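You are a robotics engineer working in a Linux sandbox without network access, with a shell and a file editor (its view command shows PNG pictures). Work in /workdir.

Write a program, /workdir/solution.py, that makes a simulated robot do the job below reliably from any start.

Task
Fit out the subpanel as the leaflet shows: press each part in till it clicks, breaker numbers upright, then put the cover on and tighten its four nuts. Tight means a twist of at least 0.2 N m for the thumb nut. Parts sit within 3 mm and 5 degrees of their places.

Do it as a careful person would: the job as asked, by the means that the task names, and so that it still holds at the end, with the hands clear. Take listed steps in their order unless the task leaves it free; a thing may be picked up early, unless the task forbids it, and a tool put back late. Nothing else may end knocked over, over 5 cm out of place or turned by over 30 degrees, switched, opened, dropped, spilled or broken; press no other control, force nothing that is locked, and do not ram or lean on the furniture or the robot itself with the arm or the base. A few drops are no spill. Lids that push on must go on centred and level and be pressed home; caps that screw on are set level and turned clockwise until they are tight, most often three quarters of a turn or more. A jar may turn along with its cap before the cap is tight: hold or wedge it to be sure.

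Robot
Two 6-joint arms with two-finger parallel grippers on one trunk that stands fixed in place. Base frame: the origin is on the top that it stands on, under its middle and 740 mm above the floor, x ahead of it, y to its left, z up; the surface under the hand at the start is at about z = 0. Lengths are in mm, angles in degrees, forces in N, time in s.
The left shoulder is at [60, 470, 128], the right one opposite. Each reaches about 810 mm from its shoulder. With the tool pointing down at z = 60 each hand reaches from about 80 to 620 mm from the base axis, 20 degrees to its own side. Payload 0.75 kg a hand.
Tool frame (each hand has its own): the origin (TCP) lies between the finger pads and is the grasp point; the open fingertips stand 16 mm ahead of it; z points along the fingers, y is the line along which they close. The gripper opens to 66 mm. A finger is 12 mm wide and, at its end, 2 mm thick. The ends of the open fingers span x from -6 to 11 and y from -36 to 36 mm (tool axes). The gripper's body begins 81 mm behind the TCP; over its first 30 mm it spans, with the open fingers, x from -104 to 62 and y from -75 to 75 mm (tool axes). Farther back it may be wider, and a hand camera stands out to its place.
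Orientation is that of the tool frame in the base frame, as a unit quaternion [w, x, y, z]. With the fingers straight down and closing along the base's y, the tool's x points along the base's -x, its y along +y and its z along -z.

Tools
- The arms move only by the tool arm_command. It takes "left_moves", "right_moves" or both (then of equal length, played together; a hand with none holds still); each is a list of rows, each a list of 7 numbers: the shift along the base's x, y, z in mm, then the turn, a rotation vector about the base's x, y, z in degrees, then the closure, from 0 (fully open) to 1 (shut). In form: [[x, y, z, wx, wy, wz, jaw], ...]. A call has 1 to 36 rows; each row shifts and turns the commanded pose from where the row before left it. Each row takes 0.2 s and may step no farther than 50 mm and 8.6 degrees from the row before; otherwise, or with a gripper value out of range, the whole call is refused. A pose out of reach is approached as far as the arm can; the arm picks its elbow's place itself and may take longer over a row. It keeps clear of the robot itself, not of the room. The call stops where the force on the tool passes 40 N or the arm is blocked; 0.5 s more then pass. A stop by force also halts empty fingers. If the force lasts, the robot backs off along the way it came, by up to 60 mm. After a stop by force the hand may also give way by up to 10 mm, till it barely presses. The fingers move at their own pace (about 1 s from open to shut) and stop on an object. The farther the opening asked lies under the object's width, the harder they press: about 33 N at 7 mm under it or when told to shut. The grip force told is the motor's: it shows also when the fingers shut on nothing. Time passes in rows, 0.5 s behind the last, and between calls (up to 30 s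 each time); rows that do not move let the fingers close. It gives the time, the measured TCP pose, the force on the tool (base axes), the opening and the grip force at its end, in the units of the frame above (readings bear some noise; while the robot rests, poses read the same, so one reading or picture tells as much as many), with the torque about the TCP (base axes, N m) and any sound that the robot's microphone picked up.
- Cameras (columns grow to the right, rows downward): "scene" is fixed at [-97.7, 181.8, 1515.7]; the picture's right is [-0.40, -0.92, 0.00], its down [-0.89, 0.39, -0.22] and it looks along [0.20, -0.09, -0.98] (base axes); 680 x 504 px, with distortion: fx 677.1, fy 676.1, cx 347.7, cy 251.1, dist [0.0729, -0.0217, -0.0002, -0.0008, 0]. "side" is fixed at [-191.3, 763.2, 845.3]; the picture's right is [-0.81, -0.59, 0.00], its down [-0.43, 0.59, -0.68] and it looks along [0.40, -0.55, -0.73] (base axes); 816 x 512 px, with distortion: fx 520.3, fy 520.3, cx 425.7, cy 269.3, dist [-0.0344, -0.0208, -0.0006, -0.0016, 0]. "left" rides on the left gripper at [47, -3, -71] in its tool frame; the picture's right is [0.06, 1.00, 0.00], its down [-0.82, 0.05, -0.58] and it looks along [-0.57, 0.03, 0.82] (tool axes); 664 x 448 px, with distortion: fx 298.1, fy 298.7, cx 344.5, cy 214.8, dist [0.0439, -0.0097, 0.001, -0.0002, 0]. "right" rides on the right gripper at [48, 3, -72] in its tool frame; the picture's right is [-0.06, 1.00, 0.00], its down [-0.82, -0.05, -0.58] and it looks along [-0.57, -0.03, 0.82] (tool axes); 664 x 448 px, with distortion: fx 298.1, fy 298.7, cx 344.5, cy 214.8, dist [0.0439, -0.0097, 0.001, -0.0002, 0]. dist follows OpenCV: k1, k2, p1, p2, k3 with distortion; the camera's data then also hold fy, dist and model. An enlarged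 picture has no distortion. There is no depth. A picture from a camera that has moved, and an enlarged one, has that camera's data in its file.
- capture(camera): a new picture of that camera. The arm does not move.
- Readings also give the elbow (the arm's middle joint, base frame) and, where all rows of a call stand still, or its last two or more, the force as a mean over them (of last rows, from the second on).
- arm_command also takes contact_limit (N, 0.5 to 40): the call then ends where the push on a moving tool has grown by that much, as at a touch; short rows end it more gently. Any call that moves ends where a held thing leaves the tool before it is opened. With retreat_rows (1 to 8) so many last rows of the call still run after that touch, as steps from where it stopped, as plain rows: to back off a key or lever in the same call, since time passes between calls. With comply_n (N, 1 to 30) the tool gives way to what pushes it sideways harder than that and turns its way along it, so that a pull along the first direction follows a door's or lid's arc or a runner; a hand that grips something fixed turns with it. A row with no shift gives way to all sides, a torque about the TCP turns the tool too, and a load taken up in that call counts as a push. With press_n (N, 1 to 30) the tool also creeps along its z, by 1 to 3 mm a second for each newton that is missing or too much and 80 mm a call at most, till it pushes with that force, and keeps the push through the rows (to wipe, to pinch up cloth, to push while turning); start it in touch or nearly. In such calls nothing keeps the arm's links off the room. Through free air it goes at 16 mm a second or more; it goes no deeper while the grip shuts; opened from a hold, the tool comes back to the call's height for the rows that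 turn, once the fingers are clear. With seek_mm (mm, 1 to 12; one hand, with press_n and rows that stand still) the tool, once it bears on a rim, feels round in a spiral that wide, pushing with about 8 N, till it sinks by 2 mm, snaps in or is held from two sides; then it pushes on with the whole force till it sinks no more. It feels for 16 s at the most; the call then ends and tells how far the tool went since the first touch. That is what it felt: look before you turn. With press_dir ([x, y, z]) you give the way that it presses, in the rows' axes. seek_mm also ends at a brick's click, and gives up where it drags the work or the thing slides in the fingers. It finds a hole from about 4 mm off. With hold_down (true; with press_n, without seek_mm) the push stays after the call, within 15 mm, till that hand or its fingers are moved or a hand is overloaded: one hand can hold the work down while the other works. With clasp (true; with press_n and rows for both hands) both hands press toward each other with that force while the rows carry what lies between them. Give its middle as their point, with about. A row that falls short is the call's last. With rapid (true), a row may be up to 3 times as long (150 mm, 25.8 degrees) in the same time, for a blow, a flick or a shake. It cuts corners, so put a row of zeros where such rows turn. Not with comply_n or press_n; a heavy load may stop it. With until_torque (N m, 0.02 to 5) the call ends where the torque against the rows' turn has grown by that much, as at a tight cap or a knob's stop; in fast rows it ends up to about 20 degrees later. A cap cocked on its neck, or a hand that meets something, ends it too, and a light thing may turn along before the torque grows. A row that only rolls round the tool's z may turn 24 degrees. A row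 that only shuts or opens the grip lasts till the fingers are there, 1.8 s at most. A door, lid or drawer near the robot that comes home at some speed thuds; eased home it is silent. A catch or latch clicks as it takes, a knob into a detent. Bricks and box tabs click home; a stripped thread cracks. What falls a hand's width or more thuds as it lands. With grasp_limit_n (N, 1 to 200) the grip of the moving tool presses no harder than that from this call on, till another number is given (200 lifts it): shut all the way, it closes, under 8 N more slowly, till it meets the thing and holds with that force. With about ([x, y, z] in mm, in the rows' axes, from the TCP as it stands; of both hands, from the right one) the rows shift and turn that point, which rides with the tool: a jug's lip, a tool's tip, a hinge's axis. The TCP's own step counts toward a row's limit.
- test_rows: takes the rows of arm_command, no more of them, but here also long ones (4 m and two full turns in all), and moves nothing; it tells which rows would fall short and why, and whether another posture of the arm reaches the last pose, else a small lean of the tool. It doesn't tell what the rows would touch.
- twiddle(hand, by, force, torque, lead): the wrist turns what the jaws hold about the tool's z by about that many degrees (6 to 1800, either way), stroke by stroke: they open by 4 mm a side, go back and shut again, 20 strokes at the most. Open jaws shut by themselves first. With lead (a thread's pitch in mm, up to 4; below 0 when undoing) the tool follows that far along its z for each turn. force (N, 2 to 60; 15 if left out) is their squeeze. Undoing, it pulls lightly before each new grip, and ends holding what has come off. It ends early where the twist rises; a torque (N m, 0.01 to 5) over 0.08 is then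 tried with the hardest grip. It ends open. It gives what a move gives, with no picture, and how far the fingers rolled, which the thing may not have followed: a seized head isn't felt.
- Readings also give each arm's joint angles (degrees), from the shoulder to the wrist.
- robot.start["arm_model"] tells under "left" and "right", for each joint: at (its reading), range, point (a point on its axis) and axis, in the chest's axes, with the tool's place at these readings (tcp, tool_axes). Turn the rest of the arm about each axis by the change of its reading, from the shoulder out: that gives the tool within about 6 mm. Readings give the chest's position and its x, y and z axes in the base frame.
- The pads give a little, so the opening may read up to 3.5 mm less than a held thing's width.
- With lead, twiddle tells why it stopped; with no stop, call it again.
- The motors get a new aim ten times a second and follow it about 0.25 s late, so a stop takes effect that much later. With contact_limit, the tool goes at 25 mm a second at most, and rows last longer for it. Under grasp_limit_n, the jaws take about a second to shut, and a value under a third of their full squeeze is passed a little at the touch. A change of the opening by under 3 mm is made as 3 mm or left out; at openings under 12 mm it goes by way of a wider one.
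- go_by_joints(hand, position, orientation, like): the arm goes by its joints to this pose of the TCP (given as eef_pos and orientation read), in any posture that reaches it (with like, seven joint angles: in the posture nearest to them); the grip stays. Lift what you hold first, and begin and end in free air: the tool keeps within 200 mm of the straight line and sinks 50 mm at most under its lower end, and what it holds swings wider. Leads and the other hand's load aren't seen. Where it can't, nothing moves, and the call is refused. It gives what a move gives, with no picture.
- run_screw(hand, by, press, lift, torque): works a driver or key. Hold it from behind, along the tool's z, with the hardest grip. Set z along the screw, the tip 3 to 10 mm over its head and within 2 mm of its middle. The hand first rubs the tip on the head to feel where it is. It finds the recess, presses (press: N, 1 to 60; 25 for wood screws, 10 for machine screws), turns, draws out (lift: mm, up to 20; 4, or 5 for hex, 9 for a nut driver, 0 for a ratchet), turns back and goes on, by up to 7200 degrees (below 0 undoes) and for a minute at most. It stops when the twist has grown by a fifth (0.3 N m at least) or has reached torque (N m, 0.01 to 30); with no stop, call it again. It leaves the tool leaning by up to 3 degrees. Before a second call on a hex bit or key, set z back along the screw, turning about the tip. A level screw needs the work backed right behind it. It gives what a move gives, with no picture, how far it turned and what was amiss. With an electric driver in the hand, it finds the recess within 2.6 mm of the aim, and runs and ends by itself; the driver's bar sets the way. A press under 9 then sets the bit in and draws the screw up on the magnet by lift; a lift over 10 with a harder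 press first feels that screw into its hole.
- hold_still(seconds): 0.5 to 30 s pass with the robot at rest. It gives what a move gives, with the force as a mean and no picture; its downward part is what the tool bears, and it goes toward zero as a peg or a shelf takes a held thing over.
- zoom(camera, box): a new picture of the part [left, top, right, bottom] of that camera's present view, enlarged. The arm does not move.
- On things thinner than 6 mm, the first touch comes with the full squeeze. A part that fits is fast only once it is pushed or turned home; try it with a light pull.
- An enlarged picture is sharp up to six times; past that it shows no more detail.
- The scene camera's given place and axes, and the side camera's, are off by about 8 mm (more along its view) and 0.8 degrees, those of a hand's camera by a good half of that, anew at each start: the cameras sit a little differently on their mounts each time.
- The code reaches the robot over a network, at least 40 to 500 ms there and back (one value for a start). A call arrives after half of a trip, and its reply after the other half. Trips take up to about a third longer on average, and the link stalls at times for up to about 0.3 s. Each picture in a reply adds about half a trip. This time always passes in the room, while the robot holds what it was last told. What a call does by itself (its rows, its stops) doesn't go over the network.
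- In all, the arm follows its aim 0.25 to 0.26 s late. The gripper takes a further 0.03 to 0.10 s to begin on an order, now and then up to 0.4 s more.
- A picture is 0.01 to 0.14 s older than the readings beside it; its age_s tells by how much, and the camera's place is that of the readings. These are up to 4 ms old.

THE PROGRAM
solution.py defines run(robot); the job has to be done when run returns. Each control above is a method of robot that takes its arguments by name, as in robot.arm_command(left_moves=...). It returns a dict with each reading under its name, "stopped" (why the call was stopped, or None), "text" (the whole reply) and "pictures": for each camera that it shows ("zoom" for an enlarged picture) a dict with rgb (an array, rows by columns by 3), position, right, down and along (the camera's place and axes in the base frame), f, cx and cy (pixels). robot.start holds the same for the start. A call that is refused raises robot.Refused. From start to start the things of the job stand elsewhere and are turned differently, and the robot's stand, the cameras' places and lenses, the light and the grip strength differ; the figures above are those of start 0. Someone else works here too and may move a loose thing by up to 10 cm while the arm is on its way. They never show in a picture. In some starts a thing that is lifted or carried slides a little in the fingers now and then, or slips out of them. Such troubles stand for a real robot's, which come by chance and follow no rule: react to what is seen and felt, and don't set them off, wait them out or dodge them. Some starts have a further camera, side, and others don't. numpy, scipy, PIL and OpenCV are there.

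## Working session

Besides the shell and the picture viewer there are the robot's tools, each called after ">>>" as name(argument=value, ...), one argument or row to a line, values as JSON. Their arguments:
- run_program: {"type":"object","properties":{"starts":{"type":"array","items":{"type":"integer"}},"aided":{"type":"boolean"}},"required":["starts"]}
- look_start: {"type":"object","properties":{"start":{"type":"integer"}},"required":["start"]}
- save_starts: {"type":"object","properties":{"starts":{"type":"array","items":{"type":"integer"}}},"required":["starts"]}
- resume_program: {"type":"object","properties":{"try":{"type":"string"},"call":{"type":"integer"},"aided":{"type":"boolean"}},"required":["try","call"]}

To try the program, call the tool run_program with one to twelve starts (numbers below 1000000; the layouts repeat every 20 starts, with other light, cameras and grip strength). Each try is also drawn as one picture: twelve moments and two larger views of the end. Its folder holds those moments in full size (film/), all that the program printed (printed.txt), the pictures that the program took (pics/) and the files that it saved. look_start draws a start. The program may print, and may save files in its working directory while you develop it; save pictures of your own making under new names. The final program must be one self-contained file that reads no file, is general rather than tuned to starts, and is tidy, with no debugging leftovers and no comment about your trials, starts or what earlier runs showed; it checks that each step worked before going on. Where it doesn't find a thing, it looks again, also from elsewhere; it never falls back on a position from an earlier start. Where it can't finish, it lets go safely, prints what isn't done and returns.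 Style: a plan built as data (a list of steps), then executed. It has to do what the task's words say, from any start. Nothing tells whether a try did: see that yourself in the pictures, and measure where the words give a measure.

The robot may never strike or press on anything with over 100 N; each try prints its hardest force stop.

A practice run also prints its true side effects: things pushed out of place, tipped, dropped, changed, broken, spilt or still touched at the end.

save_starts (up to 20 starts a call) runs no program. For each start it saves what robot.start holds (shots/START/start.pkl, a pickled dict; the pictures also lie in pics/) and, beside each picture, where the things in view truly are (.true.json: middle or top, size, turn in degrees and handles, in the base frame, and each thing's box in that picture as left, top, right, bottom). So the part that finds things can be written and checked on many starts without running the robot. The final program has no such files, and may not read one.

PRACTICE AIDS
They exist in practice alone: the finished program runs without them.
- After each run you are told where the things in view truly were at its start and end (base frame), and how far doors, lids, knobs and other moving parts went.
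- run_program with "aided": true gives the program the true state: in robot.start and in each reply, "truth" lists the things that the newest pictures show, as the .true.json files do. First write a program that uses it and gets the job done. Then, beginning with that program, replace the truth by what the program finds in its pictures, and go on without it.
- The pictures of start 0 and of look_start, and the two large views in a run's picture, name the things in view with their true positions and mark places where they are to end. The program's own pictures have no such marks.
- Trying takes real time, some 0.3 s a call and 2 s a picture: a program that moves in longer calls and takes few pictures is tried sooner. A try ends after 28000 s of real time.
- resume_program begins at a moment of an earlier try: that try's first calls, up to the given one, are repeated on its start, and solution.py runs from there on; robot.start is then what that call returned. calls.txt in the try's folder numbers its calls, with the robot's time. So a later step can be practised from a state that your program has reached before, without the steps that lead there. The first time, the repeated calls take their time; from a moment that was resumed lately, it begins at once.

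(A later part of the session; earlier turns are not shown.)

View /tmp/a.png

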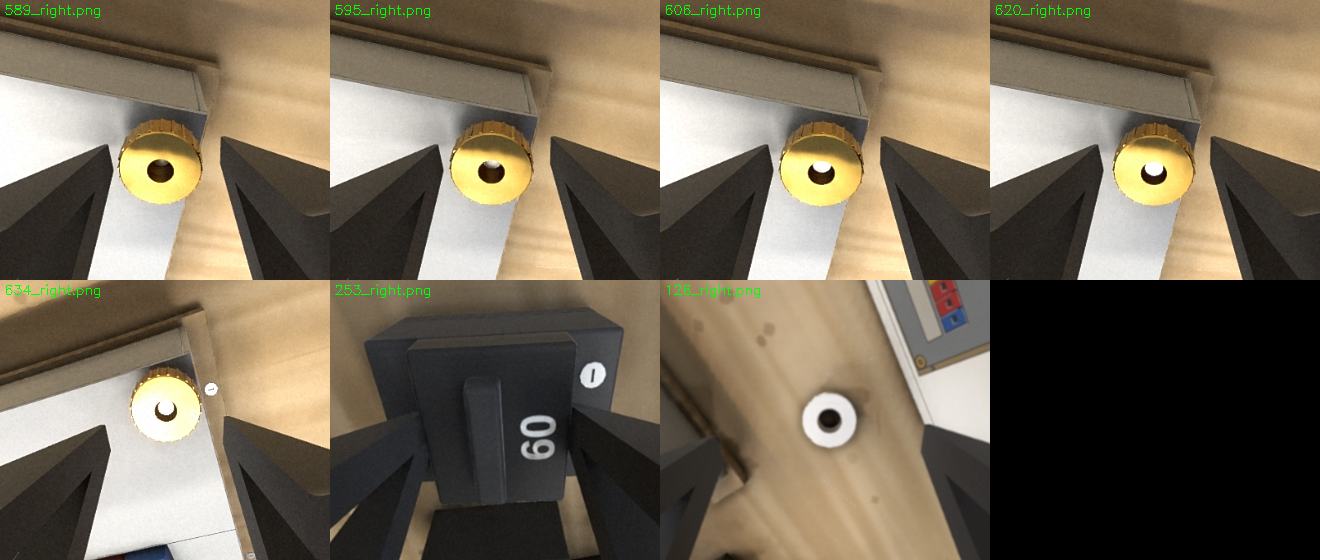

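```bash
cd /workdir; wc -l src/*.py dev/*.py
```

```text
    13 src/a0_head.py
   322 src/a_geo.py
   107 src/b_models.py
     5 src/build.py
   128 src/c_find.py
   331 src/d_arm.py
   543 src/e_job.py
    39 src/z_plan.py
    20 dev/base.py
    13 dev/cal2.py
    24 dev/cal_fing.py
    21 dev/cal_kin.py
    41 dev/cal_kin2.py
    22 dev/cal_panel.py
    31 dev/cal_parts.py
     6 dev/crop.py
    13 dev/dbg.py
   292 dev/geo.py
    60 dev/harness.py
    34 dev/kin.py
    23 dev/main.py
   119 dev/models.py
    11 dev/pic.py
    16 dev/plot.py
    16 dev/showq.py
  1487 dev/sol.py
    31 dev/t_col.py
    21 dev/t_find.py
    34 dev/t_lead.py
    10 dev/t_lead2.py
    19 dev/t_path.py
    15 dev/t_route.py
    22 dev/t_stiff.py
    22 dev/t_stop.py
    32 dev/vis.py
  3943 total
```

```bash
cd /workdir; cat src/a0_head.py src/a_geo.py src/b_models.py
```

```text
"""Fits out the subpanel: bushings, bars, lug covers, breakers, the cover and its four thumb nuts.

Lengths are in mm, angles in degrees, forces in N. Poses are 4 x 4 matrices in the base frame.
"""
from dataclasses import dataclass, field
from functools import lru_cache

import cv2
import numpy as np
from scipy.optimize import least_squares
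from scipy.spatial.transform import Rotation


# ---------------------------------------------------------------- poses

def pose(position=(0, 0, 0), rotation=None):
    T = np.eye(4)
    T[:3, 3] = position
    if rotation is not None:
        T[:3, :3] = rotation
    return T


def turn(*degrees):
    """Rotation matrix of a rotation vector in degrees."""
    return Rotation.from_rotvec(np.ravel(degrees).astype(float), degrees=True).as_matrix()


def angles(R):
    return Rotation.from_matrix(R[:3, :3]).as_rotvec(degrees=True)


def inv(T):
    return pose(-T[:3, :3].T @ T[:3, 3], T[:3, :3].T)


def apply(T, points):
    return np.asarray(points, float) @ T[:3, :3].T + T[:3, 3]


def nudge(six):
    return pose(six[:3], turn(six[3:]))


def six(T):
    return np.r_[T[:3, 3], angles(T)]


def gap(A, B):
    """The shift and turn, in base axes, that lead from pose A to pose B."""
    return np.r_[B[:3, 3] - A[:3, 3], angles(B[:3, :3] @ A[:3, :3].T)]


def shifted(T, *shift):
    return pose(shift) @ T


def level(x, y, yaw=0.0, z=0.0):
    return pose((x, y, z), turn(0, 0, yaw))


def yaw_of(T):
    return np.degrees(np.arctan2(T[1, 0], T[0, 0]))


def square(axes):
    """The rotation nearest to these three axes."""
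    u, _, v = np.linalg.svd(np.array(axes, float).T)
    return u @ v


def unit(v):
    return v / np.maximum(np.linalg.norm(v, axis=-1, keepdims=True), 1e-9)


# ---------------------------------------------------------------- shapes

def tone(rgb):
    """Colours in a space where a change of light is only an offset: brightness and two hues."""
    mix = np.array([[0.2, 0.2, 0.2], [0.7, -0.7, 0.0], [0.4, 0.4, -0.8]], np.float32)
    return np.log(np.asarray(rgb, np.float32) + 14) @ mix.T


BOX_EDGES = [(a, a | bit) for bit in (1, 2, 4) for a in range(8) if not a & bit]
BOX_FACES = [(0, 2, 6, 4), (1, 3, 7, 5), (0, 1, 5, 4), (2, 3, 7, 6), (0, 1, 3, 2), (4, 5, 7, 6)]


def box(x, y, z, colour, weight=1.0):
    return np.array([(a, b, c) for c in z for b in y for a in x], float), colour, weight


class Shape:
    """Six-sided blocks (8 corners, colour, weight) and upright drums (x, y, radius, low, high, colour, weight)."""

    def __init__(self, blocks=(), drums=(), spacing=3.0, counts=None):
        self.corners = np.array([b[0] for b in blocks], float).reshape(-1, 8, 3)
        self.drums = np.array([d[:5] for d in drums], float).reshape(-1, 5)
        solids = list(blocks) + list(drums)
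        self.colours = np.array([s[-2] for s in solids], float)
        self.weights = np.array([s[-1] for s in solids], float)
        faces = self.corners[:, BOX_FACES]
        normals = unit(np.cross(faces[:, :, 2] - faces[:, :, 0], faces[:, :, 3] - faces[:, :, 1]))
        outward = faces.mean(2) - self.corners.mean(1)[:, None]
        self.normals = normals * np.sign((normals * outward).sum(-1, keepdims=True))
        self.offsets = (self.normals * faces.mean(2)).sum(-1)
        self.counts = []
        points, tangents, owner = [], [], []

        def steps(length):
            n = counts[len(self.counts)] if counts else max(1, int(round(length / spacing)))
            self.counts.append(n)
            return (np.arange(n)[:, None] + 0.5) / n

        for i, c in enumerate(self.corners):
            for a, b in BOX_EDGES:
                t = steps(np.linalg.norm(c[b] - c[a]))
                points.append(c[a] + t * (c[b] - c[a]))
                tangents.append(np.tile(unit(c[b] - c[a]), (len(t), 1)))
                owner += [i] * len(t)
        for i, (x, y, r, low, high) in enumerate(self.drums):
            for z in (low, high):
                a = 2 * np.pi * steps(2 * np.pi * r + 10 * spacing)[:, 0]
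                points.append(np.c_[x + r * np.cos(a), y + r * np.sin(a), z + 0 * a])
                tangents.append(np.c_[-np.sin(a), np.cos(a), 0 * a])
                owner += [len(self.corners) + i] * len(a)
        self.points, self.tangents, self.owner = np.vstack(points), np.vstack(tangents), np.array(owner)

    def outline(self, eye):
        """Points on the edges, with the drums' flanks as seen from eye: places, directions, weights."""
        points, tangents, owner = [self.points], [self.tangents], [self.owner]
        for i, (x, y, r, low, high) in enumerate(self.drums):
            away = np.hypot(eye[0] - x, eye[1] - y)
            side = np.arccos(min(r / max(away, 1e-6), 1.0))
            a = np.arctan2(eye[1] - y, eye[0] - x) + np.repeat([side, -side], 5)
            z = np.tile(low + (high - low) * np.linspace(0.15, 0.85, 5), 2)
            points.append(np.c_[x + r * np.cos(a), y + r * np.sin(a), z])
            tangents.append(np.tile([0.0, 0.0, 1.0], (10, 1)))
            owner.append(np.full(10, len(self.corners) + i))
        return np.vstack(points), np.vstack(tangents), self.weights[np.concatenate(owner)]

    def distance(self, points):
        """About how far the nearest of the points lies outside the shape."""
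        nearest = [(np.einsum("bfk,nk->nbf", self.normals, points) - self.offsets).max(-1).min(initial=np.inf)]
        for x, y, r, low, high in self.drums:
            aside = np.hypot(points[:, 0] - x, points[:, 1] - y) - r
            nearest.append(np.max([aside, low - points[:, 2], points[:, 2] - high], 0).min())
        return min(nearest)

    def cast(self, eye, rays):
        """Where rays from eye first meet the shape: distance, solid and surface normal."""
        n, rays = len(rays), np.where(np.abs(rays) < 1e-9, 1e-9, rays)
        depth, solid, normal = np.full(n, np.inf), np.zeros(n, int), np.zeros((n, 3))
        for i, (normals, offsets) in enumerate(zip(self.normals, self.offsets)):
            rate = normals @ rays.T
            t = (offsets - normals @ eye)[:, None] / np.where(np.abs(rate) < 1e-12, 1e-12, rate)
            entry = np.where(rate < 0, t, -np.inf)
            near, far = entry.max(0), np.where(rate >= 0, t, np.inf).min(0)
            hit = (near <= far) & (near > 0) & (near < depth)
            depth[hit], solid[hit], normal[hit] = near[hit], i, normals[entry[:, hit].argmax(0)]
        flat = (rays[:, :2] ** 2).sum(1)
        for i, (x, y, r, low, high) in enumerate(self.drums):
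            off = eye[:2] - (x, y)
            middle = -(rays[:, :2] @ off) / flat
            half = middle ** 2 - (off @ off - r * r) / flat
            root = np.sqrt(np.maximum(half, 0))
            a, b = (low - eye[2]) / rays[:, 2], (high - eye[2]) / rays[:, 2]
            near = np.maximum(middle - root, np.minimum(a, b))
            hit = (half > 0) & (near <= np.minimum(middle + root, np.maximum(a, b))) & (near > 0) & (near < depth)
            flank = np.c_[(off + near[hit, None] * rays[hit, :2]) / r, np.zeros(hit.sum())]
            lid = np.outer(-np.sign(rays[hit, 2]), (0, 0, 1))
            depth[hit], solid[hit] = near[hit], len(self.corners) + i
            normal[hit] = np.where((near > middle - root)[hit, None], lid, flank)
        return depth, solid, normal


# ---------------------------------------------------------------- pictures

class Picture:
    """A camera's picture with its lens; poses are those of things in the camera's frame."""

    def __init__(self, data):
        self.rgb = np.asarray(data["rgb"])
        self.size = np.array(self.rgb.shape[1::-1])
        self.focal = np.array([data["f"], data.get("fy", data["f"])], float)
        self.centre = np.array([data["cx"], data["cy"]], float) + PIXEL_SHIFT
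        self.dist = np.asarray(data.get("dist", np.zeros(5)), float)
        self.place = pose(data["position"], square([data["right"], data["down"], data["along"]]))
        self.blurred = {}

    def tones(self, blur):
        if blur not in self.blurred:
            self.blurred[blur] = tone(cv2.GaussianBlur(self.rgb.astype(np.float32), (0, 0), blur))
        return self.blurred[blur]

    def project(self, points):
        flat = points[..., :2] / np.maximum(points[..., 2:], 1e-3)
        x, y = flat[..., 0], flat[..., 1]
        k1, k2, p1, p2, k3 = self.dist
        r2 = np.minimum(x * x + y * y, 3.0)
        gain = 1 + r2 * (k1 + r2 * (k2 + r2 * k3))
        bent = np.stack([x * gain + 2 * p1 * x * y + p2 * (r2 + 2 * x * x),
                         y * gain + 2 * p2 * x * y + p1 * (r2 + 2 * y * y)], -1)
        return bent * self.focal + self.centre

    def pixels(self, points):
        """Where points of the base frame show."""
        return self.project(apply(inv(self.place), points))

    def rays(self, pixels):
        points = np.ones(np.shape(pixels)[:-1] + (3,))
        points[..., :2] = (pixels - self.centre) / self.focal
        for _ in range(4):
            points[..., :2] += (pixels - self.project(points)) / self.focal
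        return unit(points)

    def inside(self, pixels, margin=3):
        return ((pixels >= margin) & (pixels <= self.size - 1 - margin)).all(-1)

    def sample(self, image, pixels):
        grid = pixels.reshape(len(pixels), -1, 2).astype(np.float32)
        values = cv2.remap(image, grid, None, cv2.INTER_LINEAR, borderMode=cv2.BORDER_REPLICATE)
        return values.reshape(pixels.shape[:-1] + image.shape[2:])


PIXEL_SHIFT = -0.5
WOOD = (160, 138, 104)


def trace(scene, rays, up, ground=WOOD):
    """What rays of the camera meet in a scene of (shape, pose): distance and tone."""
    depth, colour = np.full(len(rays), np.inf), np.tile(np.array(ground, float), (len(rays), 1))
    for shape, T in scene:
        back = inv(T)
        d, solid, normal = shape.cast(back[:3, 3], rays @ T[:3, :3])
        hit = d < depth
        light = 0.7 + 0.3 * np.clip(normal[hit] @ (back[:3, :3] @ up), 0, 1)
        depth[hit], colour[hit] = d[hit], shape.colours[solid[hit]] * light[:, None]
    return depth, tone(colour)


class Edges:
    """The edges of a shape that a picture should show, and the step of tone across each."""

    def __init__(self, picture, shape, T, others=(), up=None, gap=1.5, ground=WOOD):
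        self.picture = picture
        scene, up = [(shape, T), *others], T[:3, 2] if up is None else up
        points, tangents, weights = shape.outline(inv(T)[:3, 3])
        seen = apply(T, points)
        index = np.flatnonzero((weights > 0) & (seen[:, 2] > 8) & picture.inside(picture.project(seen)))
        depth, _ = trace(scene, unit(seen[index]), up)
        index = index[depth > np.linalg.norm(seen[index], axis=1) - 0.15]
        self.points, self.tangents = points[index], tangents[index]
        pixels, normals = self.at(T)
        plus, minus = (trace(scene, picture.rays(pixels + s * gap * normals), up, ground)[1] for s in (1, -1))
        keep = np.linalg.norm(plus - minus, axis=1) > 0.06
        self.index, self.steps = index[keep], (plus - minus)[keep]
        self.points, self.tangents, self.weights = points[self.index], tangents[self.index], weights[self.index]
        self.weights = self.weights * np.clip(np.linalg.norm(self.steps, axis=1) / 0.35, 0.25, 1)

    def at(self, T):
        pixels = self.picture.project(apply(T, self.points))
        along = unit(self.picture.project(apply(T, self.points + 0.1 * self.tangents)) - pixels)
        return pixels, along[:, ::-1] * (1, -1)

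    def likeness(self, steps):
        """How well seen steps of tone (edges, trials, 3) agree with the expected ones, from -1 to 1."""
        want = self.steps[:, None]
        return 2 * (steps * want).sum(-1) / ((steps ** 2).sum(-1) + (want ** 2).sum(-1) + 0.005)

    def search(self, T, reach):
        """Looks across each edge for its step: the offsets found in pixels and how sure they are."""
        pixels, normals = self.at(T)
        blur = 0.7 if reach <= 5 else 1.2
        offsets = np.arange(-reach - 2, reach + 2.01, 0.5)
        strip = self.picture.sample(self.picture.tones(blur), pixels[:, None] + offsets[:, None] * normals[:, None])
        slope = ((strip[:, 5:-3] - strip[:, 3:-5]) * unit(self.steps)[:, None]).sum(-1)
        alike = self.likeness(strip[:, 8:] - strip[:, :-8])
        offsets = offsets[4:-4]
        peak = (slope[:, 1:-1] >= slope[:, :-2]) & (slope[:, 1:-1] > slope[:, 2:]) & (slope[:, 1:-1] > 0.01)
        merit = peak * alike[:, 1:-1] * (1 - 0.5 * (offsets[1:-1] / reach) ** 2)
        best, rows = merit.argmax(1) + 1, np.arange(len(pixels))
        a, b, c = slope[rows, best - 1], slope[rows, best], slope[rows, best + 1]
        found = offsets[best] + 0.25 * np.clip((a - c) / np.minimum(a - 2 * b + c, -1e-9), -1, 1)
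        sure = np.clip((alike[rows, best] - 0.25) / 0.4, 0, 1) * (merit.max(1) > 0)
        return pixels + found[:, None] * normals, normals, sure


def fit(picture, shape, T, spread, others=(), up=None, reaches=(8, 5, 3, 2), pivot=(0, 0, 0), prior=None, ground=WOOD):
    """Moves a shape onto its edges in the picture. spread is how far it may be off the prior along and
    about its own axes through pivot. Returns its pose, the share of its edges found and the covariance."""
    prior = T if prior is None else prior
    shift, score, covariance = pose(pivot), 0.0, np.diag(np.square(spread))
    stiffness = np.diag(1 / np.square(spread))
    for i, reach in enumerate(reaches):
        if i % 2 == 0:
            edges = Edges(picture, shape, T, others, up, ground=ground)
            if len(edges.points) < 8:
                return T, 0.0, covariance
        goals, normals, sure = edges.search(T, reach)
        arms = edges.points - pivot
        for _ in range(4):
            seen = apply(T, edges.points)
            pixels = picture.project(seen)
            miss = ((goals - pixels) * normals).sum(1)
            slopes = np.stack([((picture.project(seen + 0.01 * T[:3, k]) - pixels) * normals).sum(1) * 100
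                               for k in range(3)], 1)
            J = np.c_[slopes, np.radians(np.cross(arms, slopes))]
            w = edges.weights * sure / (1 + (miss / (0.3 * reach)) ** 2) ** 2
            normal = J.T @ (J * w[:, None]) + stiffness
            drift = six(inv(T @ shift) @ prior @ shift)
            T = T @ shift @ nudge(np.linalg.solve(normal, J.T @ (w * miss) + stiffness @ drift)) @ inv(shift)
        score = (edges.weights * sure * (np.abs(miss) < 1.2)).sum() / edges.weights.sum()
        covariance = np.linalg.inv(normal)
    return T, score, covariance


def sweep(picture, shape, T, reach, rolls=(0,), others=(), up=None, step=2):
    """Slides the shape's edges over the picture, by turning the camera; returns the pose where they agree best."""
    edges = Edges(picture, shape, T, others, up, gap=2.5)
    if len(edges.points) < 8:
        return T
    keep = np.linspace(0, len(edges.points) - 1, min(len(edges.points), 250)).astype(int)
    edges.points, edges.tangents, edges.steps, edges.weights = (
        a[keep] for a in (edges.points, edges.tangents, edges.steps, edges.weights))
    ticks = np.degrees(np.arange(-reach, reach + 0.1, step) / picture.focal[0])
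    turns = np.array([(a, b, c) for a in ticks for b in ticks for c in rolls])
    trials = Rotation.from_rotvec(turns, degrees=True).as_matrix()
    _, normals = edges.at(T)
    seen, tones, scores = apply(T, edges.points), picture.tones(1.5), []
    for chunk in np.array_split(trials, len(trials) // 2000 + 1):
        pixels = picture.project(np.einsum("kij,nj->nki", chunk, seen, optimize=True).astype(np.float32))
        across = 2.5 * normals[:, None]
        alike = edges.likeness(picture.sample(tones, pixels + across) - picture.sample(tones, pixels - across))
        scores.append(edges.weights @ np.maximum(alike, 0))
    return pose(rotation=trials[np.concatenate(scores).argmax()]) @ T


# ---------------------------------------------------------------- the things of the job

GREY, DARK, COPPER, GREEN = (135, 140, 148), (62, 63, 66), (190, 110, 65), (50, 108, 66)
WHITE, STEEL, BRASS, BLACK = (210, 210, 208), (185, 187, 191), (158, 120, 54), (55, 55, 57)
YELLOW, RED, BLUE, SHEET = (200, 163, 42), (168, 60, 58), (58, 90, 150), (135, 142, 155)
FLOOR, RIM, SLOT, PITCH = 14.0, 67.5, 26.5, 1.25
HOLES = [(-82, 75), (-82, 0), (-82, -75)]
LUGS = [(76.1, 21), (76.1, -21)]
STUDS = [(-104, 134), (104, -134), (104, 134), (-104, -134)]


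def both(span):
    return span, (-span[1], -span[0])


def disc(x, y, radius, z, colour):
    return x, y, radius, z - 0.3, z + 0.02, colour, 1.0


def panel_shape():
    blocks = [box((-117, 117), (-147, 147), (0, FLOOR), GREY, 0),
              box((-48.3, 38.5), (-108, 108), (FLOOR, 19.5), DARK),
              box((8.9, 29.7), (-104.4, 104.4), (19.5, 19.7), COPPER)]
    blocks += [box(x, (-148, 148), (0, RIM), GREY, 0.5) for x in both((115, 118))]
    blocks += [box((-118, 118), y, (0, RIM), GREY, 0.5) for y in both((145, 148))]
    blocks += [box(x, y, (64, RIM), GREY, 0.5) for x in both((92.8, 115)) for y in both((122.8, 145))]
    blocks += [box(x, (-108, 108), (19.5, 26), DARK) for x in ((-48.3, -43.2), (33.4, 38.5))]
    blocks += [box((11.5, 27.3), (y - 0.8, y + 0.8), (19.7, 27.4), (150, 75, 40), 0.5)
               for y in SLOT * (np.arange(8) - 3.5)]
    blocks += [box((38.5, x), (y - 5, y + 5), (FLOOR, 14.5), COPPER) for x, y in LUGS]
    for y, colour in ((86.1, WHITE), (-86.1, GREEN)):
        blocks += [box((62.8, 89.6), (y - 34.5, y + 34.5), (FLOOR, 14.3), colour, 0)]
        blocks += [box(x, (y - 34.5, y + 34.5), (FLOOR, 18), colour) for x in ((62.8, 66.6), (85.8, 89.6))]
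        blocks += [box((62.8, 89.6), (y + a, y + b), (FLOOR, 18), colour) for a, b in both((30.7, 34.5))]
    drums = [(x, y, 3.8, RIM, 81.4, STEEL, 0.5) for x, y in STUDS]
    drums += [(x, y, 7.9, FLOOR, 30, STEEL, 1.0) for x, y in LUGS]
    drums += [disc(x, y, 11, FLOOR, (85, 70, 48)) for x, y in HOLES]
    return Shape(blocks, drums, 4.0)


def leaflet_shape():
    front = [(x + 148 * up, y, 257 * up) for up in (0, 1) for y in (-210, 210) for x in (0, 2)]
    return Shape([(np.array(front, float), (225, 222, 210), 1.0)], spacing=10.0)


def cover_shape():
    blocks = [box(x, (-148, 148), (0, 2), SHEET) for x in ((-118, -28.4), (18.3, 118))]
    blocks += [box((-28.4, 18.3), y, (0, 2), SHEET) for y in both((106.8, 148))]
    blocks += [box((36.3, 47.7), (-34.5, 34.5), (2, 24.5), BLACK, 0.5), box((-70.8, -34.4), (-106.2, 106.2), (2, 2.1), WHITE)]
    return Shape(blocks, [disc(x, y, 4.4, 2, WOOD) for x, y in STUDS], 4.0)


def breaker_shape(colour, poles=1):
    more = SLOT / 2 * (poles - 1)
    blocks = [box((-38, 38), (-12.6 - more, 12.6 + more), (0, 46), BLACK),
              box((-22, 22), (-12.6 - more, 12.6 + more), (46, 60), colour),
              box((-2, 6.4), (-5.5 - more, 5.5 + more), (60, 69), BLACK, 0.5)]
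    return Shape(blocks, [(-30.5, y, 3.9, 46, 47, STEEL, 1.0) for y in {-more, more}], 2.5)


def bar_shape(colour):
    return Shape([box((-9.1, 9.1), (-30, 30), (0, 15), colour),
                  box((-5.1, 5.1), (-28, 28), (15, 25.1), (165, 165, 166))], spacing=2.0)


def round_shape(neck, shoulder, radius, top, colour, bore=None, shade=None):
    drums = [(0, 0, radius, shoulder, top, colour, 1.0), (0, 0, neck, 0, shoulder, colour, 0.5)]
    return Shape([], drums + ([disc(0, 0, bore, top, shade)] if bore else []), 2.0)


@dataclass(eq=False)
class Kind:
    """A kind of thing, with its origin in the middle of its underside."""
    name: str
    shape: Shape
    period: float = 360  # the turn after which it looks the same; 0 if it is round
    width: float = 0  # the fingers close on this width, along its x,
    grip: float = 0  # with their tips at this height,
    handle: float = 0  # this far along its x,
    centre: float = 2.0  # and with its middle at this x of the tool
    entry: float = 0  # how far over its seat it first meets the panel
    sunk: float = 2.5  # and under which height it is in
    top: float = 0  # the height at which fingertips press it home,
    straddle: float = 0  # with this opening
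    faces_robot: bool = False


def breaker(name, colour, poles=1):
    return Kind(name, breaker_shape(colour, poles), 360, 44, 48.5, entry=6.5, top=60, straddle=30)


def bar(name, colour):
    return Kind(name, bar_shape(colour), 180, 10.2, 17, entry=4, top=25.1)


PANEL = Kind("panel", panel_shape(), faces_robot=True)
LEAFLET = Kind("leaflet", leaflet_shape(), faces_robot=True)
COVER = Kind("cover", cover_shape(), 360, 12, 5, handle=42, entry=14.5, sunk=3)
BUSHING = Kind("bushing", round_shape(10.7, 9, 16, 22, WHITE, 7.3, (85, 85, 85)), 0, 32, 13.5, entry=9, sunk=3.5, top=22, straddle=22)
LUG_COVER = Kind("lug cover", Shape([], [(0, 0, 12.5, 0, 22, YELLOW, 1), (0, 0, 11.5, 22, 23, YELLOW, 0)], 2), 0, 25, 11,
                 entry=18, sunk=7, top=23)
NUT = Kind("thumb nut", round_shape(8.3, 5.3, 12.8, 14.6, BRASS, 4.05, (70, 45, 15)), 0, 25.6, 3.5, entry=11.8, sunk=9.8)
NEUTRAL_BAR, GROUND_BAR = bar("neutral bar", (178, 174, 168)), bar("ground bar", GREEN)
DOUBLE_BREAKER, RED_BREAKER = breaker("double breaker", BLACK, 2), breaker("red breaker", RED)
BLUE_BREAKER, YELLOW_BREAKER = breaker("blue breaker", BLUE), breaker("yellow breaker", YELLOW)
```

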